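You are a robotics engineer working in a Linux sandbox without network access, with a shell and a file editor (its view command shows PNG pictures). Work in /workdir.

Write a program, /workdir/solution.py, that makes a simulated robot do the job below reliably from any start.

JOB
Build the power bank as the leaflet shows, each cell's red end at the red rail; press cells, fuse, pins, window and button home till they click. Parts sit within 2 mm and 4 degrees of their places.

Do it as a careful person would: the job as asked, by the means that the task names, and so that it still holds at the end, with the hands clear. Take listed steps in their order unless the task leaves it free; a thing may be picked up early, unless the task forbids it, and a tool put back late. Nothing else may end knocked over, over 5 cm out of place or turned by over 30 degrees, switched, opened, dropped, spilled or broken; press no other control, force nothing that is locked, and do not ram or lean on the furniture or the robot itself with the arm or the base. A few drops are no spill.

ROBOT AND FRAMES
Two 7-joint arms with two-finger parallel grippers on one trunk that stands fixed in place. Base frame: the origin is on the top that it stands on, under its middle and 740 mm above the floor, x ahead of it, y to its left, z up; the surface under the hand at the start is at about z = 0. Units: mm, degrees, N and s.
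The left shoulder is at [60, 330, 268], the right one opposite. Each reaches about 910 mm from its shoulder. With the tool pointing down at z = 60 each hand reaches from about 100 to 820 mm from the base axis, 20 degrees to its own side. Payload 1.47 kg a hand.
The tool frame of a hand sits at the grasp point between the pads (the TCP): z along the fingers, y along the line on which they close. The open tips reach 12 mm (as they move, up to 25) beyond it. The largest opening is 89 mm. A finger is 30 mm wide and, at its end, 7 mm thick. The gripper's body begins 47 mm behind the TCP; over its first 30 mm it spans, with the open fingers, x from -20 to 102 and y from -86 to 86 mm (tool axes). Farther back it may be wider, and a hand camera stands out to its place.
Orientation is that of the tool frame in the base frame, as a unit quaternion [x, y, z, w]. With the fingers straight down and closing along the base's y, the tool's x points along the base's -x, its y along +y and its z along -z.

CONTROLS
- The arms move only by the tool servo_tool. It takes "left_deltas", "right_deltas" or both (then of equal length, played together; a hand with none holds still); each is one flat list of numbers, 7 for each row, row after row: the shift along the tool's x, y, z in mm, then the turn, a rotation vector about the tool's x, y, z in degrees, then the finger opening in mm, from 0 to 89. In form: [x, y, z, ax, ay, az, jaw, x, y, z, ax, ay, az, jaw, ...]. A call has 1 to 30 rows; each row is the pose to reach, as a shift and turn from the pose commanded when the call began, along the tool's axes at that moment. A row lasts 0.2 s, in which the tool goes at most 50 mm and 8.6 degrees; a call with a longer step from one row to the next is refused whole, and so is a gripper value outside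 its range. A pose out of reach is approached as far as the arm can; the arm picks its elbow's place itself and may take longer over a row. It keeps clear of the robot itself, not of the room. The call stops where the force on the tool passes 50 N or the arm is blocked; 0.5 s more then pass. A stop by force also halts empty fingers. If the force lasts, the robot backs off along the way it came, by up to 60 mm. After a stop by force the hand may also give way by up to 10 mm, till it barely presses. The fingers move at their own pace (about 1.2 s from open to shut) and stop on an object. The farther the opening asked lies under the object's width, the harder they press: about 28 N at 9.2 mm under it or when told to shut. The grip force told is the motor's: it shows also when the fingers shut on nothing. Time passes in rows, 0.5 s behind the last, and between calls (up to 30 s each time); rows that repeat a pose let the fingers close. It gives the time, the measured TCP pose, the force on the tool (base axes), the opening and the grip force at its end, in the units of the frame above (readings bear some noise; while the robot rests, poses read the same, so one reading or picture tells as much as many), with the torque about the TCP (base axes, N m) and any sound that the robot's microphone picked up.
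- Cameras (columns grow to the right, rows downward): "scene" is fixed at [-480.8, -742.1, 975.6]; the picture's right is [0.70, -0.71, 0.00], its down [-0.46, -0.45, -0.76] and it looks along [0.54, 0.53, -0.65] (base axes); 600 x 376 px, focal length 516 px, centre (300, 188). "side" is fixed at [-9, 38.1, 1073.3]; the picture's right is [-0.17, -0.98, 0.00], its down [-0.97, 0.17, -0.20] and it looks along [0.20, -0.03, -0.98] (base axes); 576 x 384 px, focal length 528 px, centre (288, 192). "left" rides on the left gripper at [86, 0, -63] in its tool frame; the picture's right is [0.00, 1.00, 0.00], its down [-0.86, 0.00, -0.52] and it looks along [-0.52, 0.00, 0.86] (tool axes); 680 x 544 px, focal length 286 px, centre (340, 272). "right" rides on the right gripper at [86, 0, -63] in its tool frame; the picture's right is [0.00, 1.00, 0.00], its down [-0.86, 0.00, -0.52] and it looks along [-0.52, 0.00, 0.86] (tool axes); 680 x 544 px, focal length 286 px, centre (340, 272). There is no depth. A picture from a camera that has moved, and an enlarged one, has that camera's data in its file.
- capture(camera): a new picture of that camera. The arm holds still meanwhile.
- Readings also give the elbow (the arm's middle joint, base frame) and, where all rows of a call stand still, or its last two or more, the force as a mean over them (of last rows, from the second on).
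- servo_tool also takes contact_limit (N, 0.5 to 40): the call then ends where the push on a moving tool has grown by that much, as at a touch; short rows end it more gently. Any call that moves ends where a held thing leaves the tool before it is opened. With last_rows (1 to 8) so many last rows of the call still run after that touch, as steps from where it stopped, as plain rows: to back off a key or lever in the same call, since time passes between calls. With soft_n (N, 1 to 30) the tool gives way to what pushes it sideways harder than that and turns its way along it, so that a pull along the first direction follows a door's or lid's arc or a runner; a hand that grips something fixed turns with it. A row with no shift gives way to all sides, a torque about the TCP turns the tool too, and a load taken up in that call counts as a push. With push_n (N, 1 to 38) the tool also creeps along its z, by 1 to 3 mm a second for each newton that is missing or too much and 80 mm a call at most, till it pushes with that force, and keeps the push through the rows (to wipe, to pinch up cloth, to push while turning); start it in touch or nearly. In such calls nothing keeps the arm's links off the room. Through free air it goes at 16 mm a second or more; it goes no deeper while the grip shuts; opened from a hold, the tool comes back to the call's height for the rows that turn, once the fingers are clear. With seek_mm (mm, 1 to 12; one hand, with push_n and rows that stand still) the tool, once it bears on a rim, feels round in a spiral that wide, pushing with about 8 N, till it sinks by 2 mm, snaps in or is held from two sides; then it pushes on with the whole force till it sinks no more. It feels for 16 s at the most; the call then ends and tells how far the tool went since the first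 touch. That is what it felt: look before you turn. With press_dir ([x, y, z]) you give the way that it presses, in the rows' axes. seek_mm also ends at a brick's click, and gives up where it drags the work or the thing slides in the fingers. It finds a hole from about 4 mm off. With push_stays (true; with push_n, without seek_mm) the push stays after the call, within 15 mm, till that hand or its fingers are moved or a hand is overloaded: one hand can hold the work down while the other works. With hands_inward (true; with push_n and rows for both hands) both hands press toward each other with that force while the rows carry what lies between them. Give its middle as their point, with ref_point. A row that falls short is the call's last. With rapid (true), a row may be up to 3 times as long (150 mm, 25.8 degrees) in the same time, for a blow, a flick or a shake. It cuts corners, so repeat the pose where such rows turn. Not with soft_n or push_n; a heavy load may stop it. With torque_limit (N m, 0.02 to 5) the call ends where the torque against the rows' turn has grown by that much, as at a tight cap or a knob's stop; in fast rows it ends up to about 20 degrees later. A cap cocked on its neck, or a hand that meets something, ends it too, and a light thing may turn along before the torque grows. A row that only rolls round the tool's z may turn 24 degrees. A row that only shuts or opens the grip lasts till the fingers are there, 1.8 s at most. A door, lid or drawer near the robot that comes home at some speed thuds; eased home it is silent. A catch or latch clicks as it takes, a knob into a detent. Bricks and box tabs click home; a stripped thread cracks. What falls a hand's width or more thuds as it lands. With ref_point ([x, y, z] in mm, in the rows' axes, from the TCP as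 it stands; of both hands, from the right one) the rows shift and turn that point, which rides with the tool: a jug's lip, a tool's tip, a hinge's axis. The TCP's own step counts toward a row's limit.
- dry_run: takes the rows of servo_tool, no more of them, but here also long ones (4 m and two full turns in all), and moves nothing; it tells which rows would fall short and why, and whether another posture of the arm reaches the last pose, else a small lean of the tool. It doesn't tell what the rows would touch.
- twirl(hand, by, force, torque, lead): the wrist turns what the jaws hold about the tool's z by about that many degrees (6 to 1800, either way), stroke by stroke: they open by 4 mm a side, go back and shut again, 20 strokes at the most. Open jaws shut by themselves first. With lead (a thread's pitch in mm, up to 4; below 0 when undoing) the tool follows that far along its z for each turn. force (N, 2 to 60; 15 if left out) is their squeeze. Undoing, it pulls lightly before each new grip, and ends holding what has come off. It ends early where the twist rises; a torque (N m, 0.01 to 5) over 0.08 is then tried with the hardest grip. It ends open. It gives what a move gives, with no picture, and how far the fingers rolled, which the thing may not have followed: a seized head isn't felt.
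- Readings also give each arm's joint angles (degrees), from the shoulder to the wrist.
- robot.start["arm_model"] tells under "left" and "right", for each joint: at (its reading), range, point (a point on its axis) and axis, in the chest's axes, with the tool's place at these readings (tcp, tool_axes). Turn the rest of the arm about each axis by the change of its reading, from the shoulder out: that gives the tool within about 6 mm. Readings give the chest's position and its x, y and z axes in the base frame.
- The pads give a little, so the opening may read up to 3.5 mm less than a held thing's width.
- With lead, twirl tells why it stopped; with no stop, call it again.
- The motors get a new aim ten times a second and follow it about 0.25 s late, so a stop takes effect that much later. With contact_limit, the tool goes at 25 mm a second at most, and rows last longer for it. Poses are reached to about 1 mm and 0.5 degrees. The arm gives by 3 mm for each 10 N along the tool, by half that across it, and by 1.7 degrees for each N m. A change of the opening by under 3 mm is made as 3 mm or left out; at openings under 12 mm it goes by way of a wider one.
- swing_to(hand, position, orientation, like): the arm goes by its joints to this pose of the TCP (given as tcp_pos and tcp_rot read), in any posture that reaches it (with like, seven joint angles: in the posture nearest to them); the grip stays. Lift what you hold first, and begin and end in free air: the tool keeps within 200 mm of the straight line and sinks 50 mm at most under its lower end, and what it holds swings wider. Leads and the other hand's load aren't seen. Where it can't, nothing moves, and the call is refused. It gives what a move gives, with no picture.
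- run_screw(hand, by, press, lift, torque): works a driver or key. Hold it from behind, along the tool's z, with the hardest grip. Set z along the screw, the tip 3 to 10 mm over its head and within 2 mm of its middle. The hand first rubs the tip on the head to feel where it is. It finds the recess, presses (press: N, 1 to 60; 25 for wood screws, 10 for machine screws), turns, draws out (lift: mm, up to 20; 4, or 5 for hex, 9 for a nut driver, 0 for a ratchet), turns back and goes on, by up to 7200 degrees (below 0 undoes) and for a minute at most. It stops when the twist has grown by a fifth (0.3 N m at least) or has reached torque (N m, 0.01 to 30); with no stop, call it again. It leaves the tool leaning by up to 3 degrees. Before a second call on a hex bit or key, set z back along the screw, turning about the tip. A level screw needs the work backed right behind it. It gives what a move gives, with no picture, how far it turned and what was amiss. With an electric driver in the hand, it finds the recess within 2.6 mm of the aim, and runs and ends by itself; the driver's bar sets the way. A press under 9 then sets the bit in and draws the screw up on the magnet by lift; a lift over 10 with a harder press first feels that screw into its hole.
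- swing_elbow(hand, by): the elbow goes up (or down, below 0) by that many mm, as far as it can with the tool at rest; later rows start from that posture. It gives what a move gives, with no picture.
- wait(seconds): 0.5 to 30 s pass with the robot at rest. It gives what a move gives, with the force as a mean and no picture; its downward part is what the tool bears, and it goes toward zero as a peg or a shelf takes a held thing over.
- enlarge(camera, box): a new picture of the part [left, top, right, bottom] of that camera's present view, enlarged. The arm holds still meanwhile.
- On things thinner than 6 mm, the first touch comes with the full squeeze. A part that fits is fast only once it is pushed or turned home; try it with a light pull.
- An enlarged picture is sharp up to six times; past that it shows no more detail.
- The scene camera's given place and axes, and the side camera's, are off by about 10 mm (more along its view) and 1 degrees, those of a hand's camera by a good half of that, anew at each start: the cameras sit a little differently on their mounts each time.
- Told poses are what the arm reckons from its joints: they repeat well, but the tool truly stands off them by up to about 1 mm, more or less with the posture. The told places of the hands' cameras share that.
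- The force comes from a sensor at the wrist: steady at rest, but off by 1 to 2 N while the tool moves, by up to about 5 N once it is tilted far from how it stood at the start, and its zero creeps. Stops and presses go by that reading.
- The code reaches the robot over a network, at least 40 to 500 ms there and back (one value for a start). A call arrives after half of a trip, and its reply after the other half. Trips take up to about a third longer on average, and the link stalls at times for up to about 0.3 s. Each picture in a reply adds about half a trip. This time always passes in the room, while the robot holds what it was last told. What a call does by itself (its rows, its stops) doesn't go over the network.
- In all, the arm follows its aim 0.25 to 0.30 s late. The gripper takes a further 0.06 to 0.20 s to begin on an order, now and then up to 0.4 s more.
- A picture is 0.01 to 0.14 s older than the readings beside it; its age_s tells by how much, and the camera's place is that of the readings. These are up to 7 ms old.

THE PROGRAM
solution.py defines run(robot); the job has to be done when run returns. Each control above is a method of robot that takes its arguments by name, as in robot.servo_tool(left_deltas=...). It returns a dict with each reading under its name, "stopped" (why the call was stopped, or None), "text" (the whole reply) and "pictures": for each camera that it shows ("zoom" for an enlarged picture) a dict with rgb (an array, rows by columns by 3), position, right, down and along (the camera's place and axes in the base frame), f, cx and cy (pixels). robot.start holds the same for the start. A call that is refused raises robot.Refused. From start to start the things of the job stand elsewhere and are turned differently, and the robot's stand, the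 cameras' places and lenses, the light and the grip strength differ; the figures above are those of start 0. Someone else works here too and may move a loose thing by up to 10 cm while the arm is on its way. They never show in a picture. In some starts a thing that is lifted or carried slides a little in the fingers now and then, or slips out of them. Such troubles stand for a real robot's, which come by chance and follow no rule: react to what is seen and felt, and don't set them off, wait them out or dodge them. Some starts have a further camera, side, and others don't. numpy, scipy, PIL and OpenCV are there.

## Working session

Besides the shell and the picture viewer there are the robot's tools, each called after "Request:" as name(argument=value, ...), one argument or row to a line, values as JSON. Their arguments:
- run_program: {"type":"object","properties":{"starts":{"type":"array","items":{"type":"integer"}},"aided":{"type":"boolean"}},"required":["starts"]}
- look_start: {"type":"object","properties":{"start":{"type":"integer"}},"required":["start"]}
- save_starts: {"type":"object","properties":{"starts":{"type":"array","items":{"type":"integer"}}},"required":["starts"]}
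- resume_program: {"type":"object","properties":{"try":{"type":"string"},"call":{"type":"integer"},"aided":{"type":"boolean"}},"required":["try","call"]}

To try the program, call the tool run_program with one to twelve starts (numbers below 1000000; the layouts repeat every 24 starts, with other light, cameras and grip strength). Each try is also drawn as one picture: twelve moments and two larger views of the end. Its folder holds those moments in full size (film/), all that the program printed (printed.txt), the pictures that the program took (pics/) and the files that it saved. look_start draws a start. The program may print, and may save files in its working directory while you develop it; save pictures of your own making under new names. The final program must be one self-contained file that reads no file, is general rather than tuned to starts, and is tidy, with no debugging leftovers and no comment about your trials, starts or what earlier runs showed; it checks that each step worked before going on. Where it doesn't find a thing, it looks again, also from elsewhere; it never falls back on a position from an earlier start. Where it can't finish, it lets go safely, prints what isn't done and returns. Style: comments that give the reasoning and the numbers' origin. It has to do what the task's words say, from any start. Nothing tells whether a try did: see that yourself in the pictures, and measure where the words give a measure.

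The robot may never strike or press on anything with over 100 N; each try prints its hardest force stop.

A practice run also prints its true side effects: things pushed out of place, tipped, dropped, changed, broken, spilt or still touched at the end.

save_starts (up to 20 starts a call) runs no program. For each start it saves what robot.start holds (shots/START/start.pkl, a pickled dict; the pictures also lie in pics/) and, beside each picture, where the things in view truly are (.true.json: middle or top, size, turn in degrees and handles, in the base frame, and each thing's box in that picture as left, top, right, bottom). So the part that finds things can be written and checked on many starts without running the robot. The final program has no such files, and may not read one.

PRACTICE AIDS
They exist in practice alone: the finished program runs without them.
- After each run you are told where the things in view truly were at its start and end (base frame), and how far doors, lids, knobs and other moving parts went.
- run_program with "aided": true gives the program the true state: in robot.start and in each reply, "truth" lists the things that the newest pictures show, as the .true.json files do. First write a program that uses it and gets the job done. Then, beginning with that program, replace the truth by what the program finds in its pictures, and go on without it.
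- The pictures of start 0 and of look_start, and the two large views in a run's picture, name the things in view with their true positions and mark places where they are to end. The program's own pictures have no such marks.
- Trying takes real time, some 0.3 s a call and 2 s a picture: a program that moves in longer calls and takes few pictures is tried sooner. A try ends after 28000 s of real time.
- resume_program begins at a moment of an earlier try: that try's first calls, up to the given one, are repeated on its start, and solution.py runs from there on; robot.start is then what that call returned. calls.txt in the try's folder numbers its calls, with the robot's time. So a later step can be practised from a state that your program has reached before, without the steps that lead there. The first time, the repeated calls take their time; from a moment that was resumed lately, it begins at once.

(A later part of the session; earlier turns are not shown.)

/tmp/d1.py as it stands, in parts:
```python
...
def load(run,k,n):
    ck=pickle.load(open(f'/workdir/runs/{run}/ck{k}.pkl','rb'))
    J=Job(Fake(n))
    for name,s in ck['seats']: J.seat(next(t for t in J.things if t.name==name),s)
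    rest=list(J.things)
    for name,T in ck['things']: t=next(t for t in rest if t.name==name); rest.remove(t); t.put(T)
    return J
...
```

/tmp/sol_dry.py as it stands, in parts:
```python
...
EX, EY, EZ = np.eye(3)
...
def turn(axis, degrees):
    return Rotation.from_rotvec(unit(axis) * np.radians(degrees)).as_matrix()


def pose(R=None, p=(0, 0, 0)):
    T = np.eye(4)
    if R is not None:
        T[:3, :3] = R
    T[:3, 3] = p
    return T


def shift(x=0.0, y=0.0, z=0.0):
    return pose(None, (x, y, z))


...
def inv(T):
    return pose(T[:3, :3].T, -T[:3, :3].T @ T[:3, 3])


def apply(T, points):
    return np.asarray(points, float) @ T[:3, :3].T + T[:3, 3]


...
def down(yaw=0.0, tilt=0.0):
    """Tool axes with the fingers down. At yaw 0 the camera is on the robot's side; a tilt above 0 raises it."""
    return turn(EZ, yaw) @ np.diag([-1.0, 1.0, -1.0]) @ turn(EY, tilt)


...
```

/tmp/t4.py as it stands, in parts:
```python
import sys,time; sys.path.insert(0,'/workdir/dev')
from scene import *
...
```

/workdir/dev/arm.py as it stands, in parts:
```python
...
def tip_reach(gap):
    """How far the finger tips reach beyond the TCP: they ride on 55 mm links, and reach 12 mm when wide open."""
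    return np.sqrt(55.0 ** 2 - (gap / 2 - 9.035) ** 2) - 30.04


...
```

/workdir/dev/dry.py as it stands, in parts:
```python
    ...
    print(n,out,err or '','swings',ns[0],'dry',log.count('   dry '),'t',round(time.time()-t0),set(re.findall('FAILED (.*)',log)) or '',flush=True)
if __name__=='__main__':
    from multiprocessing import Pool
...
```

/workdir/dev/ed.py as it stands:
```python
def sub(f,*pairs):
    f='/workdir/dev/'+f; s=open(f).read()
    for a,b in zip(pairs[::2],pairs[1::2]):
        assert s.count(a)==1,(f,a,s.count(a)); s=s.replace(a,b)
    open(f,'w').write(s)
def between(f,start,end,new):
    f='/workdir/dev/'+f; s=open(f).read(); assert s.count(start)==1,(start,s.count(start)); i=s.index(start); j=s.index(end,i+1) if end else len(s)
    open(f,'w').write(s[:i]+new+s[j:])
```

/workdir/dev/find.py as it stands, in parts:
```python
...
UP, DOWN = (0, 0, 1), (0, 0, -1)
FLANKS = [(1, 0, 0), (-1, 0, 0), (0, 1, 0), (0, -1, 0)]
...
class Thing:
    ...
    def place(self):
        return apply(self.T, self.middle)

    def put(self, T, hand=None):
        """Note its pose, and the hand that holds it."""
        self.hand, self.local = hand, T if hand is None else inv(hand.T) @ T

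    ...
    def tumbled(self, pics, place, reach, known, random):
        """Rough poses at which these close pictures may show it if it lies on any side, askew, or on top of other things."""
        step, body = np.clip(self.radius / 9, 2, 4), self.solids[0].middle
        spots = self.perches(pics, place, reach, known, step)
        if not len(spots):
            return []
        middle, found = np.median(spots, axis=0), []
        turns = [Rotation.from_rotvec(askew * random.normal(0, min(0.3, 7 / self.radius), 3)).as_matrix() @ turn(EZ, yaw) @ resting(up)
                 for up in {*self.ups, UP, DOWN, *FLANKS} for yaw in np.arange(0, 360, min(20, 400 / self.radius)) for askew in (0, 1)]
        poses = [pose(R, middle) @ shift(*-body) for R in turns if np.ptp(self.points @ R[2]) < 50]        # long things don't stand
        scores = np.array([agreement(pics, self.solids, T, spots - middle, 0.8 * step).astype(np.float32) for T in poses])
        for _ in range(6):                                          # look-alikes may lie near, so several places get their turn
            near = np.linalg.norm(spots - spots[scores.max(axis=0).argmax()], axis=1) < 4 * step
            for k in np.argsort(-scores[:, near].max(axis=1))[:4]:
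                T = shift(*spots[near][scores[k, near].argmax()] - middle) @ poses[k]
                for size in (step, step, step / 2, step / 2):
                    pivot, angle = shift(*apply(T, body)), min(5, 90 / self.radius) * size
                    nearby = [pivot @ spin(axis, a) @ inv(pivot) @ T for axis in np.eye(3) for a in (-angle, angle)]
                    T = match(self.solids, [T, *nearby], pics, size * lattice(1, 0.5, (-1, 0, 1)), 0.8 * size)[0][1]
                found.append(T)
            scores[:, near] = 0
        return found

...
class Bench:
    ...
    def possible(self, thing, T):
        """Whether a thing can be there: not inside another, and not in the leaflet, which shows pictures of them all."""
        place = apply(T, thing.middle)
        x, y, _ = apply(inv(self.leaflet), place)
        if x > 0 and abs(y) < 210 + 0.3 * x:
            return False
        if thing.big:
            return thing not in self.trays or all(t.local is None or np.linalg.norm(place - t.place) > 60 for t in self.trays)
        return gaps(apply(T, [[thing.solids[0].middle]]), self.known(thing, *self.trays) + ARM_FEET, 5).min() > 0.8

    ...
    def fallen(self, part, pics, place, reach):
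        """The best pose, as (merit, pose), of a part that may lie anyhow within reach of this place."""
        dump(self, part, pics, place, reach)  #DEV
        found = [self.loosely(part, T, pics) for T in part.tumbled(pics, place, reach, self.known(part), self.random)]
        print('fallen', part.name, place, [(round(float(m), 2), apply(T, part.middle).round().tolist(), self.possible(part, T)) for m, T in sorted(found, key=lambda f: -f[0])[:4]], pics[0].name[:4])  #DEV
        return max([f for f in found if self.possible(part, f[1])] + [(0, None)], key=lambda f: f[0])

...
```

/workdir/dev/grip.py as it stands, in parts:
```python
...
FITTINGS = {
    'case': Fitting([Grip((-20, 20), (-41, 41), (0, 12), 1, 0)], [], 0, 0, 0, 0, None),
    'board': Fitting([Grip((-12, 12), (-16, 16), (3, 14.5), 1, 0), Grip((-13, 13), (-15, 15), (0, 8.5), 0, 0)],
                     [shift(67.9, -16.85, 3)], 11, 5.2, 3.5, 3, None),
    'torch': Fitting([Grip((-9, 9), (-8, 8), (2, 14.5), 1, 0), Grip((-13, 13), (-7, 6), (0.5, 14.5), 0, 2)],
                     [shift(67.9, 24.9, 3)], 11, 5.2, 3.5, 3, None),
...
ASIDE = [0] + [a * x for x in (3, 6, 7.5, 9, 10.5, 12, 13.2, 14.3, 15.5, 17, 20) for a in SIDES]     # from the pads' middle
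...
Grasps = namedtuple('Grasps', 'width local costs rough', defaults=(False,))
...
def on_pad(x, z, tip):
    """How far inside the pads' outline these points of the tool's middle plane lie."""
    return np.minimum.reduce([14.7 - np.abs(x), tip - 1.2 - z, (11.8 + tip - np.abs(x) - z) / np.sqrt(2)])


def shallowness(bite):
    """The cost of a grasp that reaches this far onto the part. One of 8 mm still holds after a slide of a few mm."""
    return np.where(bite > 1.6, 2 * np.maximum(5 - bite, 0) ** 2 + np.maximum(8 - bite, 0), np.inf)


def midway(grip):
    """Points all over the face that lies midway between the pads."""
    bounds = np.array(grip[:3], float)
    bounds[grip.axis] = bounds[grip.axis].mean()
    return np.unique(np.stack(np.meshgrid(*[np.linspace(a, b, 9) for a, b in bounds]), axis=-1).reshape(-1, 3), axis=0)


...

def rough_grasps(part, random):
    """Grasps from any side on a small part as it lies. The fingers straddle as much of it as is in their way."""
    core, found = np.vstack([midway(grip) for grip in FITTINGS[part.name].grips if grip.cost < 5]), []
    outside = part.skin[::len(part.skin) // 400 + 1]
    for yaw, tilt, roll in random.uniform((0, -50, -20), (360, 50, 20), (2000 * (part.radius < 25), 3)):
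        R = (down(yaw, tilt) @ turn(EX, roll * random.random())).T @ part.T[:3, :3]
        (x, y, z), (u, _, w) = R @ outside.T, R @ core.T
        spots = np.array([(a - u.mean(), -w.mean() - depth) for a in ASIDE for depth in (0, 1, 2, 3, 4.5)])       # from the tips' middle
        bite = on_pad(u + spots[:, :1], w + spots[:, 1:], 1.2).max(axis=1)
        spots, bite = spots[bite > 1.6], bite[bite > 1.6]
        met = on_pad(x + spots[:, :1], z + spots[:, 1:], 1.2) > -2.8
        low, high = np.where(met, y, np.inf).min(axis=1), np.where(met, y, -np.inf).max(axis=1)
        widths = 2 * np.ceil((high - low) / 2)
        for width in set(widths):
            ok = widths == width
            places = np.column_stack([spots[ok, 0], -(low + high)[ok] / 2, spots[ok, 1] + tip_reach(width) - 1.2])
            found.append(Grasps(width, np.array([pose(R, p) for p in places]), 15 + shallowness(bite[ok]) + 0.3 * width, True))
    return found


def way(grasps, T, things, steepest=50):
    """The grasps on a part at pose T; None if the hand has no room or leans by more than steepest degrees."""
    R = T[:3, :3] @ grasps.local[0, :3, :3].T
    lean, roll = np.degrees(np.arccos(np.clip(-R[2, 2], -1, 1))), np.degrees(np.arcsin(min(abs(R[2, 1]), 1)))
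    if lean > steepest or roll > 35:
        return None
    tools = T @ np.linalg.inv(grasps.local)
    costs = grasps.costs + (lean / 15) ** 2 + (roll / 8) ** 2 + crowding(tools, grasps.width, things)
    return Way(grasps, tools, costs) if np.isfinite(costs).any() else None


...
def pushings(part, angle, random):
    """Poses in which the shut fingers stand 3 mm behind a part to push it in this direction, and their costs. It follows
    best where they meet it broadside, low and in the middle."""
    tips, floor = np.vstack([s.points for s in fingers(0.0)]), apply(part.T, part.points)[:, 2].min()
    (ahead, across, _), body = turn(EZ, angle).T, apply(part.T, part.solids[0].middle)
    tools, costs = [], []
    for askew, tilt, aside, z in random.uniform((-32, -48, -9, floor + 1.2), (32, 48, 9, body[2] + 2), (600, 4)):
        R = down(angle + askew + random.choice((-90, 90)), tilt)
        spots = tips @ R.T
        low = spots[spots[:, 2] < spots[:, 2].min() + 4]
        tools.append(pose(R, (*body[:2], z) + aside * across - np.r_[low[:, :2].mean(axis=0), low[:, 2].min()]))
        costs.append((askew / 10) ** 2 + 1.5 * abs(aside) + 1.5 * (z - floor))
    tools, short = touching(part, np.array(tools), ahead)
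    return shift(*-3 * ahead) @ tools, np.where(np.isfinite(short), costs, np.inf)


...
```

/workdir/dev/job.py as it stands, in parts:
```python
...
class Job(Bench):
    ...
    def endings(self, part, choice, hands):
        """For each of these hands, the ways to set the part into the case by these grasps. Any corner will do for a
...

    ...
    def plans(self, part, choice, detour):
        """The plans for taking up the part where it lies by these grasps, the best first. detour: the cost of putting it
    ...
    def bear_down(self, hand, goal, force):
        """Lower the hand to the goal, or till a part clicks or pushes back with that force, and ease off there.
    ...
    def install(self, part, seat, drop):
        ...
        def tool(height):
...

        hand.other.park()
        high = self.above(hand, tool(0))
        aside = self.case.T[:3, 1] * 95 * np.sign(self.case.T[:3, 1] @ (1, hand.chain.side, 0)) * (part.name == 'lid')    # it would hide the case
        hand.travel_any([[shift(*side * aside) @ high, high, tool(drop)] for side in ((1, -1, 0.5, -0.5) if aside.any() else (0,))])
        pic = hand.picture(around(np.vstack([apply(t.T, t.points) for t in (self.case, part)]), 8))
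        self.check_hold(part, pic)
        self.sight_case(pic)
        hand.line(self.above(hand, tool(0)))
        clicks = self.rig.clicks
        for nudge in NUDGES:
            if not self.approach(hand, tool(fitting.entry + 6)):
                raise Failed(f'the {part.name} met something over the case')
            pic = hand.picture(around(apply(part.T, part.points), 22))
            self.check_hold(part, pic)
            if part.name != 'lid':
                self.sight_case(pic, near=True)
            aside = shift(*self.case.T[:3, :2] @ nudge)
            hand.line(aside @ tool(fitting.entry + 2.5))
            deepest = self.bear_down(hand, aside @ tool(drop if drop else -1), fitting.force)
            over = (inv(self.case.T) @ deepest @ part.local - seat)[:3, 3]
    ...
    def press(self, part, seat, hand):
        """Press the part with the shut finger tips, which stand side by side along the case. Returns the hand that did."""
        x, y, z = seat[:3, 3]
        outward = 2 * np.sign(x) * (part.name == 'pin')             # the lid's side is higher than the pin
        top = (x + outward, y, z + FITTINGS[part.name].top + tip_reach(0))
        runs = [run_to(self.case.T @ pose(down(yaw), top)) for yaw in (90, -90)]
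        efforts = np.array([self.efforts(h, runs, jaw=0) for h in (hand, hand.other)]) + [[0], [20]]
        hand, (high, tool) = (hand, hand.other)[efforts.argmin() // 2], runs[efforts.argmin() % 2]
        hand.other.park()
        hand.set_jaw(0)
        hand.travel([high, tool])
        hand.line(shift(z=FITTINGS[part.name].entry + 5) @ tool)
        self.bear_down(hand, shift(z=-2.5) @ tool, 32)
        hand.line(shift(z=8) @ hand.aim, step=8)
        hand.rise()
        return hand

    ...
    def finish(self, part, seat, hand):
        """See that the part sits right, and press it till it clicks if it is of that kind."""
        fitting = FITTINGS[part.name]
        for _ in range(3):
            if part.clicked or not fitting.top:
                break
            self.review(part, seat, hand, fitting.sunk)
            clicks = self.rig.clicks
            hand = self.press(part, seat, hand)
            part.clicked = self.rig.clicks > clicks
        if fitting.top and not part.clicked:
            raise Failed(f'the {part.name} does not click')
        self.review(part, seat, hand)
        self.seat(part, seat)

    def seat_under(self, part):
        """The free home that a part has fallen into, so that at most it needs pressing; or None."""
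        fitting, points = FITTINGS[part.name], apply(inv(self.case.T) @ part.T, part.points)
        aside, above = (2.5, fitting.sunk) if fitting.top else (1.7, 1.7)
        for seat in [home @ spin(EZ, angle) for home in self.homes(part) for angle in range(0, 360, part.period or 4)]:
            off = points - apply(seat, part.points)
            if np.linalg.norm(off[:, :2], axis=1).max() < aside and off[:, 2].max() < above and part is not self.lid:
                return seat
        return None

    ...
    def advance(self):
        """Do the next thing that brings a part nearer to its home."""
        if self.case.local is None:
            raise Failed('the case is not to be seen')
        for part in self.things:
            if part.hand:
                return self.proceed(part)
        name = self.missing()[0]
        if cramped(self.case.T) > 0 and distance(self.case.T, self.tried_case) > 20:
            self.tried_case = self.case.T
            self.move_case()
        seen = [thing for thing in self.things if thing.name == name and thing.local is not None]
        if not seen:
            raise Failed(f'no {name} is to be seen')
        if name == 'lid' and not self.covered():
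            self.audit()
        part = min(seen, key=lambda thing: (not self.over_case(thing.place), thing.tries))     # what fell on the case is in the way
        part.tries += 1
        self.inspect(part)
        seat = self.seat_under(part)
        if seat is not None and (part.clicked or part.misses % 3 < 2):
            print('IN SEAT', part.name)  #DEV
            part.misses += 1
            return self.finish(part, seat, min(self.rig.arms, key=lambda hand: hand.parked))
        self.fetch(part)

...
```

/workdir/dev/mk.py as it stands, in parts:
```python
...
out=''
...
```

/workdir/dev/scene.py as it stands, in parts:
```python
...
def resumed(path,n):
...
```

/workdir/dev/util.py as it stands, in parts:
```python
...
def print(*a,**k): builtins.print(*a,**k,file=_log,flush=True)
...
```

View /tmp/a.png

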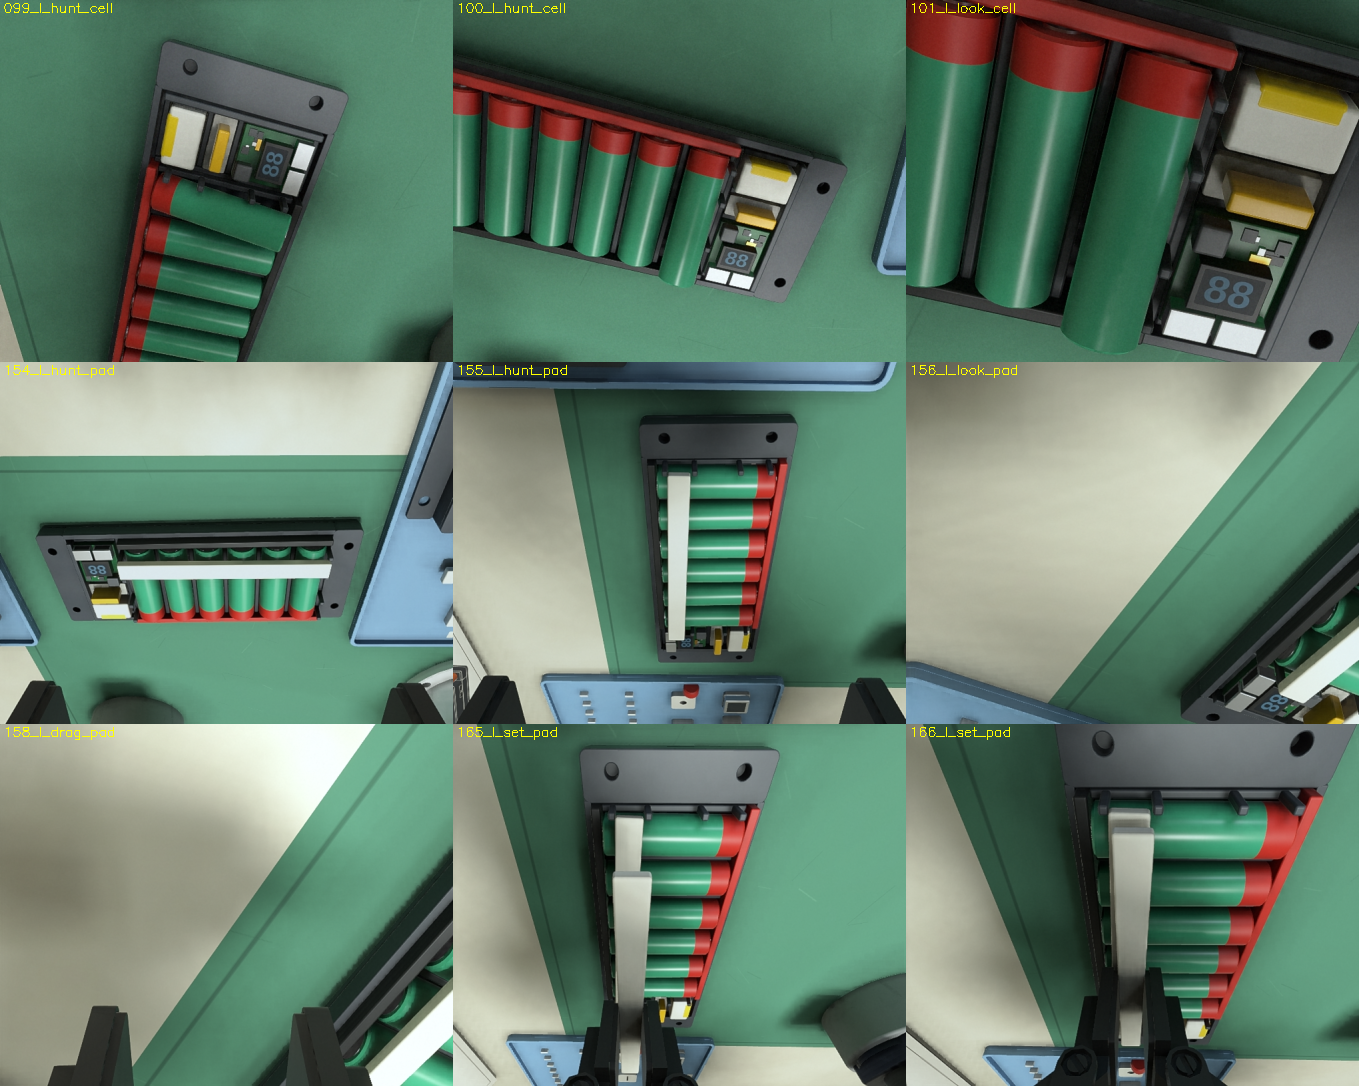

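```bash
cd /workdir; cat dev/vis.py
```

```text
#IMPORTS
from kin import *
#END
from scipy.spatial import ConvexHull


class Solid:
    """A convex piece of a thing, with its colour. Only pieces with a colour lend their outline to a fit. An edge
    counts by its length, up to longest mm."""

    def __init__(self, points, colour=None, weight=1.0, longest=np.inf):
        hull = ConvexHull(points)
        self.points, self.colour, self.weight, self.longest = hull.points[hull.vertices], colour, weight, longest
        _, first, face = np.unique(np.round(hull.equations, 4) + 0.0, axis=0, return_index=True, return_inverse=True)
        self.planes, face = hull.equations[first], face.ravel()
        edges = [(*np.delete(hull.simplices[i], k), face[i], face[j]) for i, around in enumerate(hull.neighbors)
                 for k, j in enumerate(around) if face[i] < face[j]]
        edges = np.array(edges)
        self.ends, self.sides = hull.points[edges[:, :2]], edges[:, 2:]
        self.low, self.high = self.points.min(axis=0), self.points.max(axis=0)
        self.middle = (self.low + self.high) / 2
        self.radius = np.linalg.norm(self.points - self.middle, axis=1).max()

    def outline(self, eye, spacing):
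        """Points on the outline as seen from the eye, and the edges' directions there."""
        facing = self.planes[:, :3] @ eye + self.planes[:, 3] > 0
        ends = self.ends[facing[self.sides[:, 0]] != facing[self.sides[:, 1]]]
        way = ends[:, 1] - ends[:, 0]
        if not len(way):
            return np.empty((2, 0, 3))
        length = np.linalg.norm(way, axis=1)
        n, share = int(np.clip(length.sum() / spacing, 12, 160)), np.minimum(length, self.longest)
        reach = np.cumsum(share)
        at = (np.arange(n) + 0.5) * reach[-1] / n
        k = np.searchsorted(reach, at)
        return ends[k, 1] - way[k] * ((reach[k] - at) / share[k])[:, None], unit(way[k])

    def placed(self, T, weight=1.0):
        return Solid(apply(T, self.points), self.colour, self.weight * weight, self.longest)

    def entry(self, eye, rays):
        """How far along each ray (in its lengths) it enters this piece; inf where it passes by."""
        rate = rays @ self.planes[:, :3].T
        at = -(self.planes[:, :3] @ eye + self.planes[:, 3]) / np.where(np.abs(rate) < 1e-9, 1e-9, rate)
        enter, leave = np.where(rate < -1e-9, at, 0).max(axis=1), np.where(rate >= -1e-9, at, np.inf).min(axis=1)
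        return np.where(enter < leave, enter, np.inf)


def gaps(points, things, most):
    """For sets of points (sets, points, 3): how near each set comes to each piece of these (solids, pose) that any
    comes nearer than most. Below 0 is inside."""
    found = [np.full(len(points), float(most))]
    low, high = points.min(axis=0), points.max(axis=0)
    centres, spread = (low + high) / 2, np.linalg.norm(high - low, axis=1, keepdims=True) / 2
    for solids, T in things:
        local = apply(inv(T), centres)[:, None]
        outside = np.maximum(np.maximum([s.low for s in solids] - local, local - [s.high for s in solids]), 0)
        near = np.linalg.norm(outside, axis=2) < spread + 1.5 * most
        for k in np.nonzero(near.any(axis=0))[0]:
            planes = (solids[k].planes @ inv(T)).astype(np.float32)
            these = points[:, near[:, k]].astype(np.float32).reshape(-1, 3)
            gap = (planes[:, :3] @ these.T + planes[:, 3:]).max(axis=0).reshape(len(points), -1).min(axis=1)
            found.append(np.minimum(gap, most))
    return np.array(found)


def box(x, y, z, colour=None, bevel=0.0, corner=0.0, weight=1.0, longest=np.inf):
    """A box between these bounds; bevel cuts all its edges, corner rounds the upright ones."""
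    middle, half = np.mean([x, y, z], axis=1), np.abs(np.diff([x, y, z])[:, 0]) / 2
    signs = np.array([(a, b, c) for a in (-1, 1) for b in (-1, 1) for c in (-1, 1)])
    if corner:
        cuts = [(corner - (corner - b) * np.cos(a), corner - (corner - b) * np.sin(a), bevel - b)
                for a in np.linspace(0, np.pi / 2, 4) for b in {0.0, bevel}]
    else:
        cuts = bevel * (1 - np.eye(3))
    return Solid(np.vstack([middle + signs * (half - cut) for cut in cuts]), colour, weight, longest)


def rod(radius, z, colour=None, bevels=(0, 0), at=(0, 0), weight=1.0):
    """An upright cylinder, with these bevels at its foot and its top."""
    a = np.arange(24) * np.pi / 12
    ring = np.column_stack([np.cos(a), np.sin(a)]) * 1.004          # the polygon's mean radius is then the circle's
    levels = {(radius - bevels[0], z[0]), (radius, z[0] + bevels[0]), (radius, z[1] - bevels[1]), (radius - bevels[1], z[1])}
    return Solid(np.vstack([np.column_stack([at + r * ring, np.full(24, h)]) for r, h in levels]), colour, weight)


def band(value, low, high, soft):
    return np.clip(np.minimum(value - low, high - value) / soft + 0.5, 0, 1)


# Hue (degrees), saturation and brightness of each colour; the bounds lie midway between the things' own colours.
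COLOURS = {'red': ((-20, 13), (0.5, 2), (0.1, 2)), 'orange': ((14, 32), (0.52, 2), (0.12, 2)),
           'yellow': ((34, 64), (0.5, 2), (0.2, 2)), 'green': ((138, 175), (0.46, 2), (0.12, 2)),
           'pcb': ((95, 165), (0.33, 2), (0.06, 0.5)), 'blue': ((188, 228), (0.16, 2), (0.22, 2)),
           'white': ((-99, 400), (-1, 0.27), (0.36, 2)), 'grey': ((-99, 400), (-1, 0.22), (-1, 0.52)),
           'black': ((-99, 400), (-1, 2), (-1, 0.24)), 'metal': ((-99, 400), (-1, 0.25), (0.25, 2)),
           'glass': ((-99, 400), (-1, 2), (-1, 0.31))}


class Picture:
    """A picture with the true pose of its camera (x right, y down, z along the view) and what hides things in it."""

    def __init__(self, shot, camera, screens=()):
        self.rgb = shot['rgb']
        self.f, self.centre = shot['f'], np.array([shot['cx'], shot['cy']]) - 0.5     # pixel (0, 0) has its middle at 0.5
        self.T, self.screens = camera, list(screens)
        self.size = np.array(self.rgb.shape[1::-1])
        # the square root evens out the edges in the shade and those in the light; whole numbers save memory
        self.smooth = cv2.GaussianBlur((np.sqrt(np.arange(256) / 255 + 0.01) * 65000).astype(np.uint16)[self.rgb], (0, 0), 0.7)
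        self.maps = {}

    def like(self, colour):
        """How like that colour each pixel is, from 0 to 255."""
        if colour not in self.maps:
            planes = cv2.split(cv2.cvtColor(cv2.GaussianBlur(self.rgb, (0, 0), 0.6), cv2.COLOR_RGB2HSV_FULL))
            level = np.arange(256) / 256
            scales = ((level * 360 + 30) % 360 - 30, level, level)
            like = np.full(self.rgb.shape[:2], 255, np.uint8) if colour != 'white' else 255 - self.like('blue')    # trays in the glare
            for plane, scale, bounds, soft in zip(planes, scales, COLOURS[colour], (5, 0.1, 0.1)):
                like = cv2.multiply(like, cv2.LUT(plane, (255 * band(scale, *bounds, soft)).astype(np.uint8)), scale=1 / 255)
            self.maps[colour] = like
        return self.maps[colour]

    @property
    def eye(self):
        return self.T[:3, 3]

    def project(self, points):
        c = apply(inv(self.T), points)
        return self.centre + self.f * c[..., :2] / np.maximum(c[..., 2:], 1.0)

    def rays(self, pixels):
        d = (np.asarray(pixels, float) - self.centre) / self.f
        return np.concatenate([d, np.ones(d.shape[:-1] + (1,))], axis=-1) @ self.T[:3, :3].T

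    def on_level(self, pixels, z):
        d = self.rays(pixels)
        return self.eye + d * ((z - self.eye[2]) / np.minimum(d[..., 2], -1e-6))[..., None]

    def inside(self, pixels, margin=0.0):
        return np.all((pixels >= margin) & (pixels <= self.size - 1 - margin), axis=-1)

    def scale(self, point):
        """Pixels for a mm at this point."""
        return self.f / max(apply(inv(self.T), point)[2], 1.0)


def sample(image, pixels):
    """The image's values at these pixels, from 0 to 1."""
    values = cv2.remap(image, pixels.astype(np.float32), None, cv2.INTER_LINEAR, borderMode=cv2.BORDER_REPLICATE)
    return values * np.float32(1 / np.iinfo(image.dtype).max)


def depth_to(things, eye, rays):
    """How far along each ray the nearest of these (solids, pose) lies."""
    t, ways = np.full(len(rays), np.inf), unit(rays)
    for solids, T in things:
        local_eye, local = apply(inv(T), eye), rays @ T[:3, :3]
        offsets = apply(T, [s.middle for s in solids]) - eye
        misses = (offsets ** 2).sum(axis=1)[:, None] - (offsets @ ways.T) ** 2
        near = misses < np.array([[s.radius ** 2] for s in solids])
        for k in np.nonzero(near.any(axis=1))[0]:
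            t[near[k]] = np.minimum(t[near[k]], solids[k].entry(local_eye, local[near[k]]))
    return t


def visible_outline(pic, solids, T, spacing, screens=()):
    """The outline points of a thing at pose T that the picture can show: their places, pixels, outward normals, pieces."""
    eye = apply(inv(T), pic.eye)
    found = [(*s.outline(eye, spacing), k) for k, s in enumerate(solids) if s.colour]
    points, along = (np.vstack([f[i] for f in found]) for i in (0, 1))
    piece = np.concatenate([np.full(len(f[0]), f[2]) for f in found])
    outward = unit(np.cross(along, points - eye))
    outward *= np.sign(np.einsum('ij,ij->i', outward, points - np.array([s.middle for s in solids])[piece]))[:, None]
    world = apply(T, points)
    pixels = pic.project(world)
    normals = pic.project(apply(T, points + 0.1 * along)) - pixels
    normals = unit(normals[:, ::-1] * (1, -1))
    normals *= np.sign(np.einsum('ij,ij->i', normals, pic.project(apply(T, points + 0.1 * outward)) - pixels))[:, None]
    seen = pic.inside(pixels, 3)
    # a ray that passes just outside the outline must get that far; other things must leave room to both sides
    rays = apply(T, points + 0.15 * outward)[seen] - pic.eye
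    reach = 1 - 0.6 / np.linalg.norm(rays, axis=1)
    clear = depth_to([(solids, T)], pic.eye, rays) > reach
    others = [*pic.screens, *screens]
    if others:
        rays = np.vstack([apply(T, points + side * outward)[seen] for side in (-0.7, 0.7)]) - pic.eye
        clear &= (depth_to(others, pic.eye, rays) > 1 - 1.5 / np.linalg.norm(rays, axis=1)).reshape(2, -1).all(axis=0)
    seen[seen] = clear
    return world[seen], pixels[seen], normals[seen], piece[seen]


def find_edges(pic, pixels, normals, reach, inner=None):
    """The best edge along each normal within reach pixels: its offset and its strength.
    inner(pixels) tells how like the piece's own colour the picture is there."""
    n = int(np.ceil(reach)) + 3
    t = np.arange(-n, n + 1.0)
    line = pixels[:, None] + t[None, :, None] * normals[:, None]
    sideways = normals[:, None, ::-1] * (1, -1)
    profile = sum(sample(pic.smooth, line + k * sideways) for k in (-1.2, 0, 1.2)) / 3
    step = np.zeros(line.shape[:2])
    step[:, 1:-1] = np.linalg.norm(profile[:, 2:] - profile[:, :-2], axis=2)
    merit = np.minimum(step, 0.12) + 0.15 * step
    if inner is not None:
        like = np.pad(inner(line), ((0, 0), (4, 4)), mode='edge')
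        before = sum(like[:, k:k + len(t)] for k in (0, 1, 2)) / 3
        after = sum(like[:, k:k + len(t)] for k in (6, 7, 8)) / 3
        merit = merit * (0.1 + before) * (1.3 - after)
    merit *= np.exp(-0.5 * (t / reach) ** 2)
    merit[:, 1:-1] *= (step[:, 1:-1] >= step[:, 2:]) & (step[:, 1:-1] >= step[:, :-2])
    best = np.argmax(merit[:, 2:-2], axis=1) + 2
    rows = np.arange(len(best))
    a, b, c = (step[rows, best + k] for k in (-1, 0, 1))
    offset = t[best] + np.clip(0.5 * (a - c) / np.minimum(a - 2 * b + c, -1e-6), -0.5, 0.5)
    return offset, np.where(merit[rows, best] > 0, b, 0.0)


def moved(T, change):
    """The pose T shifted by change[:3] and turned about its own origin by the rotation vector change[3:], in base axes."""
    return pose(Rotation.from_rotvec(change[3:]).as_matrix() @ T[:3, :3], T[:3, 3] + change[:3])


def edge_rows(pic, world, normals, origin):
    """How each outline point moves along its normal, in pixels, as the thing shifts and turns about the origin."""
    c = apply(inv(pic.T), world)
    g = np.column_stack([normals, -np.einsum('ij,ij->i', normals, c[:, :2]) / c[:, 2]]) * pic.f / c[:, 2:]
    g = g @ pic.T[:3, :3].T
    return np.hstack([g, np.cross(world - origin, g)])


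def edge_terms(pic, solids, T, reach, screens=()):
    """Edges near the thing's outline (reach in mm): their rows and offsets in mm, their weights and their pieces."""
    scale = pic.scale(T[:3, 3])
    world, pixels, normals, piece = visible_outline(pic, solids, T, max(0.7, 2.5 / scale), screens)
    offset, strength = np.zeros((2, len(piece)))
    colours = np.array([s.colour or '' for s in solids])[piece]
    for colour in set(colours):
        these = colours == colour
        inner = (lambda line: sample(pic.like(colour), line)) if colour in COLOURS else None
        offset[these], strength[these] = find_edges(pic, pixels[these], normals[these], max(reach * scale, 1.5), inner)
    weight = np.array([s.weight for s in solids])[piece] * np.clip((strength - 0.015) / 0.06, 0, 1)
    return edge_rows(pic, world, normals, T[:3, 3]) / scale, offset / scale, weight, piece


def stiffness(shifts, turns, axes=np.eye(3)):
    """The information in knowing a pose to within these mm and degrees, along these axes."""
    A = np.kron(np.eye(2), axes[:3, :3])
    return A @ np.diag(1 / np.r_[np.broadcast_to(shifts, 3), np.radians(np.broadcast_to(turns, 3))] ** 2) @ A.T


def offset_of(T, start):
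    return np.r_[T[:3, 3] - start[:3, 3], Rotation.from_matrix(T[:3, :3] @ start[:3, :3].T).as_rotvec()]


VIEW_ERROR = stiffness(0.3, 0.05)                                   # how well the arm knows where its camera is


def solve_edges(terms, prior, drift, slack, tolerance):
    """One robust step for the unknowns and for each view's own error. terms: for each view its rows for the unknowns,
    its rows for its own error, offsets and weights. drift: how far the unknowns are from their prior's middle."""
    step, own = np.zeros(len(prior)), np.zeros_like(slack)
    for width in (2 * tolerance, tolerance, tolerance):
        H, g, kept = prior.copy(), -prior @ drift, []
        for (A, B, offset, weight), before, now in zip(terms, slack, own):
            w = weight / (1 + ((offset - A @ step - B @ now) / width) ** 2) ** 2 / 0.5 ** 2     # 0.5 mm: neighbours err alike
            Aw, Bw = A.T * w, B.T * w
            spread = np.linalg.inv(Bw @ B + VIEW_ERROR)
            pull, link = Bw @ offset - VIEW_ERROR @ before, Aw @ B
            H += Aw @ A - link @ spread @ link.T
            g += Aw @ offset - link @ spread @ pull
            kept.append((spread, pull, link))
        step = np.linalg.solve(H, g)
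        own = np.array([spread @ (pull - link.T @ step) for spread, pull, link in kept])
    return step, own


def fit(solids, T, pics, prior, reaches=(3, 2, 1.2, 0.8, 0.8), screens=(), middle=None):
    """The pose near T at which the thing's outline lies on edges in all the pictures, as the arm reckons it from where it
    took the last one, and the share of the outline that does."""
    middle = T if middle is None else middle
    slack = np.zeros((len(pics), 6))
    for reach in reaches:
        found = [edge_terms(pic, solids, moved(T, d), reach, screens) for pic, d in zip(pics, slack)]
        step, own = solve_edges([(A, A, offset, w) for A, offset, w, _ in found], prior, offset_of(T, middle), slack, reach / 2)
        T, slack = moved(T, step), slack + own
    hits, count = 0.0, 1e-9
    for pic, (A, offset, w, piece), d in zip(pics, found, own):
        hits += np.sum(w * (np.abs(offset - A @ (step + d)) < 0.25 + 0.6 / pic.scale(T[:3, 3])))
        count += sum(solids[k].weight for k in piece)
    return moved(T, slack[-1]), hits / count


def lattice(radius, step, heights=(0,)):
    """Shifts on a level grid, at each of these heights."""
    line = np.arange(-int(radius / step), int(radius / step) + 1) * step
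    return np.array([(x, y, z) for x in line for y in line for z in heights], float)


def agreement(pics, solids, T, shifts=np.zeros((1, 3)), blur=1.0, screens=()):
    """For each shift of the thing, how well its outline agrees with the pictures, from 0 to 1: blur mm inside it
    there should be the piece's colour, and as far outside something else."""
    total, count = np.zeros(len(shifts)), 10.0
    spacing = max(1.5 * blur, sum(s.radius for s in solids if s.colour) / 60)
    for pic in pics:
        world, _, normals, piece = visible_outline(pic, solids, T, spacing, screens)
        colours = np.array([s.colour or '' for s in solids])[piece]
        weight = np.array([s.weight for s in solids])[piece]
        for colour in sorted(set(colours)):
            these = colours == colour
            c = (apply(inv(pic.T), world[these])[:, None] + shifts @ pic.T[:3, :3]).astype(np.float32)
            at = c[..., :2] * (np.float32(pic.f) / c[..., 2:]) + pic.centre.astype(np.float32)
            side = (normals[these, None] * max(blur * pic.scale(T[:3, 3]), 2.2)).astype(np.float32)
            value = np.clip((np.linalg.norm(sample(pic.smooth, at - side) - sample(pic.smooth, at + side), axis=2) - 0.02) / 0.08, 0, 1)
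            if colour in COLOURS:
                value *= (0.2 + 0.8 * sample(pic.like(colour), at - side)) * (1 - 0.4 * sample(pic.like(colour), at + side))
            if colour == 'glass':                                   # any shadow is as dark, but has no bright frame
                value *= 0.2 + 0.8 * sample(pic.like('metal'), at + side)
            total += weight[these] @ (value * pic.inside(at))
        count += weight.sum()
    return total / count


def match(solids, poses, pics, shifts, blur=1.0, screens=()):
    """Each of the poses with the shift that suits it best, as (agreement, pose), the best first."""
    found = []
    for T in poses:
        scores = agreement(pics, solids, T, shifts, blur, screens)
        found.append((scores.max(), shift(*shifts[scores.argmax()]) @ T))
    return sorted(found, key=lambda f: -f[0])


def uncovered(pic, things, margin=2.5):
    """1 where the picture shows none of these things and none of its own screens, else 0."""
    mask = np.ones(pic.rgb.shape[:2], np.uint8)
    for solids, T in (*things, *pic.screens):
        for solid in solids:
            points = apply(T, solid.points)
            if apply(inv(pic.T), points)[:, 2].min() > 5:
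                hull = cv2.convexHull(np.clip(pic.project(points), -1e4, 1e4).round().astype(np.int32))
                cv2.fillConvexPoly(mask, hull, 0)
                cv2.polylines(mask, [hull], True, 0, int(2 * margin * pic.f / pic.eye[2]) + 1)
    return mask


TABLE_X, TABLE_Y = np.arange(20, 480, dtype=np.float32), np.arange(-480, 500, dtype=np.float32)    # where parts may be


def from_above(pic, image, z):
    """The image as a map of the table at height z, a pixel for each mm; 0 where it shows nothing."""
    lens = np.array([[pic.f, 0, pic.centre[0]], [0, pic.f, pic.centre[1]], [0, 0, 1]])
    H = lens @ pic.T[:3, :3].T @ np.column_stack([EX, EY, (TABLE_X[0], TABLE_Y[0], z) - pic.eye])
    ahead = H[2, 0] * (TABLE_X - TABLE_X[0]) + H[2, 1] * (TABLE_Y - TABLE_Y[0])[:, None] + H[2, 2] > 0
    return ahead * cv2.warpPerspective(image, H, (len(TABLE_X), len(TABLE_Y)), flags=cv2.INTER_LINEAR | cv2.WARP_INVERSE_MAP)


def patches(pics, colour, z, known=(), thin=1):
    """The patches of a colour that the known things don't explain, as if they lay at height z: each one's middle,
    length and direction in degrees. What is thinner than thin mm is left out. The pictures are taken together, as the
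    fingers hide a part of each, and then one by one, as glare bleaches colours in some."""
    votes, found = [], []
    for pic in pics:
        x, y, height = pic.eye.astype(np.float32)
        steep = 1 / (1 + ((TABLE_X - x) ** 2 + (TABLE_Y[:, None] - y) ** 2) / height ** 2) ** 3
        like = from_above(pic, pic.like(colour) * uncovered(pic, known), z)
        votes.append(steep * from_above(pic, uncovered(pic, ()), z) * (like - np.float32(115)))
    for vote in (sum(votes), *votes):
        mask = cv2.morphologyEx((vote > 0).astype(np.uint8), cv2.MORPH_OPEN, cv2.getStructuringElement(cv2.MORPH_ELLIPSE, (thin, thin)))
        for contour in cv2.findContours(mask, cv2.RETR_LIST, cv2.CHAIN_APPROX_SIMPLE)[0]:
            if cv2.contourArea(contour, True) < 0:                  # an outer border, not that of a hole
                (x, y), size, angle = cv2.minAreaRect(contour)
                found.append((np.array([TABLE_X[0] + x, TABLE_Y[0] + y, z], float), max(size) + 1, angle + 90 * (size[1] > size[0])))
    return found
```

```bash
cd /workdir; cp -r dev dev_bak4 2>/dev/null; cat /tmp/t4.py; cat > /tmp/e1.py <<'EOF'
import sys; sys.path.insert(0,'/workdir/dev')
from ed import *
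sub('grip.py', '''    best where they meet it broadside, low and in the middle."""''', '''    best where they meet it squarely, with their broad side, low and in the middle."""''',
'''    for askew, tilt, aside, z in random.uniform((-32, -48, -9, floor + 1.2), (32, 48, 9, body[2] + 2), (600, 4)):
        R = down(angle + askew + random.choice((-90, 90)), tilt)
''','''    for askew, tilt, roll, aside, z in random.uniform((-32, -48, -45, -9, floor + 1.2), (32, 48, 45, 9, body[2] + 2), (1500, 5)):
        side = random.integers(4)
        R = down(angle + askew + 90 * side, tilt * (1 if side % 2 else 0.4)) @ turn(EX, roll * (0.4 if side % 2 else 1))
''',
'''1.5 * abs(aside) + 1.5 * (z - floor))''','''1.5 * abs(aside) + 1.5 * (z - floor) + 6 * (side % 2 == 0))''',
'''    """Grasps from any side on a small part as it lies. The fingers straddle as much of it as is in their way."""
    core, found = np.vstack([midway(grip) for grip in FITTINGS[part.name].grips if grip.cost < 5]), []
    outside = part.skin[::len(part.skin) // 400 + 1]
    for yaw, tilt, roll in random.uniform((0, -50, -20), (360, 50, 20), (2000 * (part.radius < 25), 3)):
''','''    """Grasps from any side on a part as it lies. The fingers straddle as much of it as is in their way."""
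    core, found = np.vstack([midway(grip) for grip in FITTINGS[part.name].grips if grip.cost < 5]), []
    outside = part.skin[::len(part.skin) // 400 + 1]
    for yaw, tilt, roll in random.uniform((0, -50, -20), (360, 50, 20), (2000 * (part.radius < 25), 3)):
''')
sub('find.py','''                 for up in {*self.ups, UP, DOWN, *FLANKS} for yaw in''','''                 for up in ups for yaw in''',
'''        middle, found = np.median(spots, axis=0), []
''','''        middle, found = np.median(spots, axis=0), []
        ups = self.ups if self.radius > 50 else {*self.ups, UP, DOWN, *FLANKS}         # long flat things land as they were held
''',
'''        if x > 0 and abs(y) < 210 + 0.3 * x:
''','''        if x > 0 and abs(y) < 210 + 0.3 * x or place[2] < -2:
''',
'''not inside another, and not in the leaflet,''','''not inside another or the table, nor in the leaflet,''')
EOF
cat dev/ed.py; cd dev; python3 /tmp/e1.py; python3 mk.py; ls /tmp/*.py
```

```text
import sys,time; sys.path.insert(0,'/workdir/dev')
from scene import *
for run,k,n,at in (('036_start48',13,0,(140,375,0)),('036_start54',13,6,(142,379,0)),('036_start51',15,3,(150,297,0))):
    g,s=resumed(f'/workdir/runs/{run}/ck{k}.pkl',n); p=min((t for t in s.things if t.name=='pin' and t.local is not None),key=lambda t:np.linalg.norm(t.place-at))
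    p.put(p.levelled(p.T,s.level_at(p.place)))
    print(run,p.place,p.T[:3,2].round(2))
    s.homeward=s.endings(p,g['all_grasps'](p),s.rig.arms); t=time.time()
    for c,h,rests,run in s.draggings(p)[:8]:
        print('  ',round(c),h.name,rests,run[1][:3,3],'z',run[1][:3,2].round(2).tolist(),'y',run[1][:3,1].round(2).tolist(),'move',(run[2]-run[1])[:3,3], 'tip-part',apply(run[1],(0,0,24))-p.place)
    print(round(time.time()-t))
import resource; print(resource.getrusage(0).ru_maxrss//1000)
def sub(f,*pairs):
    f='/workdir/dev/'+f; s=open(f).read()
    for a,b in zip(pairs[::2],pairs[1::2]):
        assert s.count(a)==1,(f,a,s.count(a)); s=s.replace(a,b)
    open(f,'w').write(s)
def between(f,start,end,new):
    f='/workdir/dev/'+f; s=open(f).read(); assert s.count(start)==1,(start,s.count(start)); i=s.index(start); j=s.index(end,i+1) if end else len(s)
    open(f,'w').write(s[:i]+new+s[j:])
/tmp/d1.py
/tmp/e.py
/tmp/e1.py
/tmp/e2.py
/tmp/e3.py
/tmp/e4.py
/tmp/e5.py
/tmp/e6.py
/tmp/e7.py
/tmp/e8.py
/tmp/exp1.py
/tmp/g1.py
/tmp/m.py
/tmp/p2.py
/tmp/p3.py
/tmp/q1.py
/tmp/q2.py
/tmp/q3.py
/tmp/q4.py
/tmp/r.py
/tmp/r1.py
/tmp/s1.py
/tmp/s10.py
/tmp/s2.py
/tmp/s3.py
/tmp/s4.py
/tmp/s5.py
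/tmp/s6.py
/tmp/s7.py
/tmp/s8.py
/tmp/s9.py
/tmp/sol_dry.py
/tmp/t.py
/tmp/t2.py
/tmp/t3.py
/tmp/t4.py
/tmp/t5.py
/tmp/v.py
/tmp/v1.py
/tmp/w1.py
/tmp/w2.py
/tmp/w3.py
```

```bash
cd /workdir/dev; cat > /tmp/e1.py <<'EOF'
import sys; sys.path.insert(0,'/workdir/dev')
from ed import *
between('grip.py','def rough_grasps','def way(','''def rough_grasps(part, random):
    """Grasps from any side on a part as it lies. The fingers straddle as much of it as is in their way."""
    grips, outside, found = FITTINGS[part.name].grips, part.skin[::len(part.skin) // 400 + 1], []
    axis = np.linspace(part.points[:, 2].min() + 0.5, part.points[:, 2].max() - 0.5, 25)[:, None] * EZ
    core = np.vstack([midway(grip) for grip in grips]) if part.period else axis
    widest = min(np.ptp(grip[grip.axis]) for grip in grips) + 15
    for yaw, tilt, roll in random.uniform((0, -50, -20), (360, 50, 20), (2000, 3)):
        R = (down(yaw, tilt) @ turn(EX, roll * random.random())).T @ part.T[:3, :3]
        (x, y, z), (u, _, w) = R @ outside.T, R @ core[np.linalg.norm(core - random.choice(core), axis=1) < 22].T
        spots = np.array([(a - u.mean(), -w.mean() - depth) for a in ASIDE for depth in (0, 1, 2, 3, 4.5)])       # from the tips' middle
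        bite = on_pad(u + spots[:, :1], w + spots[:, 1:], 1.2).max(axis=1)
        spots, bite = spots[bite > 1.6], bite[bite > 1.6]
        met = on_pad(x + spots[:, :1], z + spots[:, 1:], 1.2) > -2.8
        low, high = np.where(met, y, np.inf).min(axis=1), np.where(met, y, -np.inf).max(axis=1)
        widths = 2 * np.ceil((high - low) / 2)
        for width in set(widths[(widths > 0) & (widths <= widest)]):
            ok = widths == width
            places = np.column_stack([spots[ok, 0], -(low + high)[ok] / 2, spots[ok, 1] + tip_reach(width) - 1.2])
            found.append(Grasps(width, np.array([pose(R, p) for p in places]), 15 + shallowness(bite[ok]) + 0.3 * width, True))
    return found


''')
sub('job.py','''        """Press the part with the shut finger tips, which stand side by side along the case. Returns the hand that did."""
''','''        """Press the part with the shut finger tips, which stand side by side along the case. Returns the hand that did.
        A part that bears their full force at the height of its home has clicked before, as in a fall."""
''',
'''        self.bear_down(hand, shift(z=-2.5) @ tool, 32)
''','''        clicks = self.rig.clicks
        deepest = self.bear_down(hand, shift(z=-2.5) @ tool, 32)
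        part.clicked = self.rig.clicks > clicks or abs(deepest[2, 3] - tool[2, 3]) < 1
''',
'''            clicks = self.rig.clicks
            hand = self.press(part, seat, hand)
            part.clicked = self.rig.clicks > clicks
''','''            hand = self.press(part, seat, hand)
''',
'''        aside, above = (2.5, fitting.sunk) if fitting.top else (1.7, 1.7)''','''        aside, above = (2.8, fitting.entry - 0.7) if fitting.top else (1.7, 1.7)''',
'''            return self.finish(part, seat, min(self.rig.arms, key=lambda hand: hand.parked))
''','''            hand = min(self.rig.arms, key=lambda hand: hand.parked)
            return self.finish(part, seat, hand if part.clicked or not FITTINGS[part.name].top else self.press(part, seat, hand))
''')
EOF
python3 /tmp/e1.py; python3 mk.py; cat > /tmp/t6.py <<'EOF'
import sys,time; sys.path.insert(0,'/workdir/dev')
from scene import *
import glob
def fallscene(run,name,n):
    d=pickle.load(open(f'/workdir/runs/{run}/fall_{name}.pkl','rb'))
    g,s=resumed(sorted(glob.glob(f'/workdir/runs/{run}/ck*.pkl'),key=lambda f:int(f.split('ck')[-1][:-4]))[len(d['seats'])],n)
    for t,(nm,T) in zip(s.things,d['things']):
        assert t.name==nm
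        t.put(T)
        if T is None and nm==d['name']: part=t
    pics=[]
    for nm in d['pics']:
        k=pickle.load(open(f'/workdir/runs/{run}/{nm}.pkl','rb')); k['rgb']=cv2.imread(f'/workdir/runs/{run}/{nm}.png')[...,::-1].copy()
        p=g['Picture'](k,k['tool']@k['mount'],[(g['fingers'](round(k['gap'],1)),k['tool'])]); p.name=nm; pics.append(p)
    return g,s,part,pics,d
if __name__=='__main__':
    import cv2
    g,s,part,pics,d=fallscene('037_start30','p154',6)
    m,T=s.fallen(part,pics,d['place'],d['reach']); part.put(T); print(m,part.place,s.seat_under(part) is not None)
    g,s,part,pics,d=fallscene('037_start27','p099',3)
    m,T=s.fallen(part,pics,d['place'],d['reach']); part.put(T); print(m,part.place,s.seat_under(part) is not None, apply(inv(s.case.T)@T,[(0,0,-32),(0,0,32)]))
    s.homeward=s.endings(part,g['all_grasps'](part),s.rig.arms)
    t=time.time(); R=g['rough_grasps'](part,s.random); print(len(R),time.time()-t); print([(round(x.cost),x.hand.name,round(x.width,1),x.tool[:3,2].round(1).tolist(),x.local[:3,3].round().tolist()) for x in s.plans(part,R,50)[:4]],round(time.time()-t,1))
    g,s,part,pics,d=fallscene('037_start24','p097',0)
    m,T=s.fallen(part,pics,d['place'],d['reach']); part.put(T); print(m,part.place,s.seat_under(part) is not None, apply(inv(s.case.T)@T,[(0,0,-32),(0,0,32)]))
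EOF
export OMP_NUM_THREADS=1 OPENBLAS_NUM_THREADS=1; sed -i 's/^import glob/import glob,cv2/' /tmp/t6.py; (timeout 500 python3 /tmp/t4.py > /tmp/o4.txt 2>&1 &) ; timeout 500 python3 /tmp/t6.py; sleep 45; cat /tmp/o4.txt; cat eye.py | sed -n 1,60p
```

```text
0.9045684029643108 [245.03 -96.3   26.02] False
0.8581618174833445 [ 180.92 -100.92   20.3 ] False [[ 39.31 -31.19  27.46]
 [ 39.18  31.08  12.7 ]]
3650 2.0647451877593994
[(82, 'left', np.float64(22.0), [-0.1, 0.2, -1.0], [36.0, -15.0, 22.0]), (84, 'left', np.float64(24.0), [0.0, 0.1, -1.0], [34.0, -14.0, 26.0]), (85, 'left', np.float64(24.0), [-0.1, 0.0, -1.0], [35.0, 14.0, 23.0]), (85, 'left', np.float64(24.0), [-0.1, 0.3, -1.0], [35.0, -16.0, 22.0])] 18.9
0.7835050887643569 [198.09 -81.49  19.39] True [[ -4.13 -32.19  23.22]
 [ -6.02  31.18  14.49]]
#IMPORTS
from shapes import *
#END

BEFORE_WALL = {'left': (459, 369, 272), 'right': (305, -572, 329)}
ON_TABLE = stiffness((10, 10, 0.3), (0.02, 0.02, 10))


def told_camera(shot):
    axes = np.array([shot['right'], shot['down'], shot['along']]).T
    return pose(Rotation.from_matrix(axes).as_matrix(), shot['position'])


class Hand(Arm):
    """An arm with its camera."""

    def __init__(self, rig, name):
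        super().__init__(rig, name)
        self.lens = rig.robot.start['pictures'][name]
        self.told_mount = self.mount = inv(self.T) @ told_camera(self.lens)
        self.finger_pictures = []

    def develop(self, shot):
        # the camera's axes are told with more digits than the tool's quaternion
        tool = pose((told_camera(shot) @ inv(self.told_mount))[:3, :3], self.T[:3, 3])
        screens = [(fingers(round(hand.gap, 1)), T) for hand, T in ((self, tool), (self.other, self.other.T))]
        pic = Picture(shot, tool @ self.mount, screens)
        pic.tool = tool
        keep(self, shot, pic)  #DEV
        return pic

    def enlarged(self, box):
        return self.rig.call('enlarge', camera=self.name, box=[int(round(v)) for v in box])['pictures']['zoom']

    def picture(self, points=None):
        """A picture of the whole view, or enlarged (up to six times) to just hold these points."""
        if points is None:
            return self.develop(self.rig.call('capture', camera=self.name)['pictures'][self.name])
        size = np.array(self.lens['rgb'].shape[1::-1])
        c = apply(inv(self.T @ self.mount), points)
        pixels = np.clip((self.lens['cx'], self.lens['cy']) + self.lens['f'] * c[:, :2] / np.maximum(c[:, 2:], 1), 0, size)
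        low, high = pixels.min(axis=0), pixels.max(axis=0)
        half = size / 2 * np.clip(((high - low) / size).max(), 1 / 6, 1)
        middle = np.clip((low + high) / 2, half, size - half)
        return self.develop(self.enlarged([*(middle - half), *(middle + half)]))

    def panorama(self):
        """The whole view at twice the detail, from four enlarged quarters."""
        h, w = self.lens['rgb'].shape[:2]
        tiles = [[self.enlarged([u, v, u + w / 2, v + h / 2]) for u in (0, w / 2)] for v in (0, h / 2)]
        return self.develop({**tiles[0][0], 'rgb': np.vstack([np.hstack([tile['rgb'] for tile in row]) for row in tiles])})

    def facing(self, point, far, yaw, tilt, above=0.2):
        """The tool pose from which the camera sees the point from that far, above the fingers in its picture."""
        axes = down(yaw, tilt)
        return pose(axes, np.asarray(point, float) - axes @ apply(self.mount, far * unit((0, -above, 1))))

    def go_to_any(self, poses):
        """Go to the one of these poses that is easiest to reach."""
        self.other.park()
```

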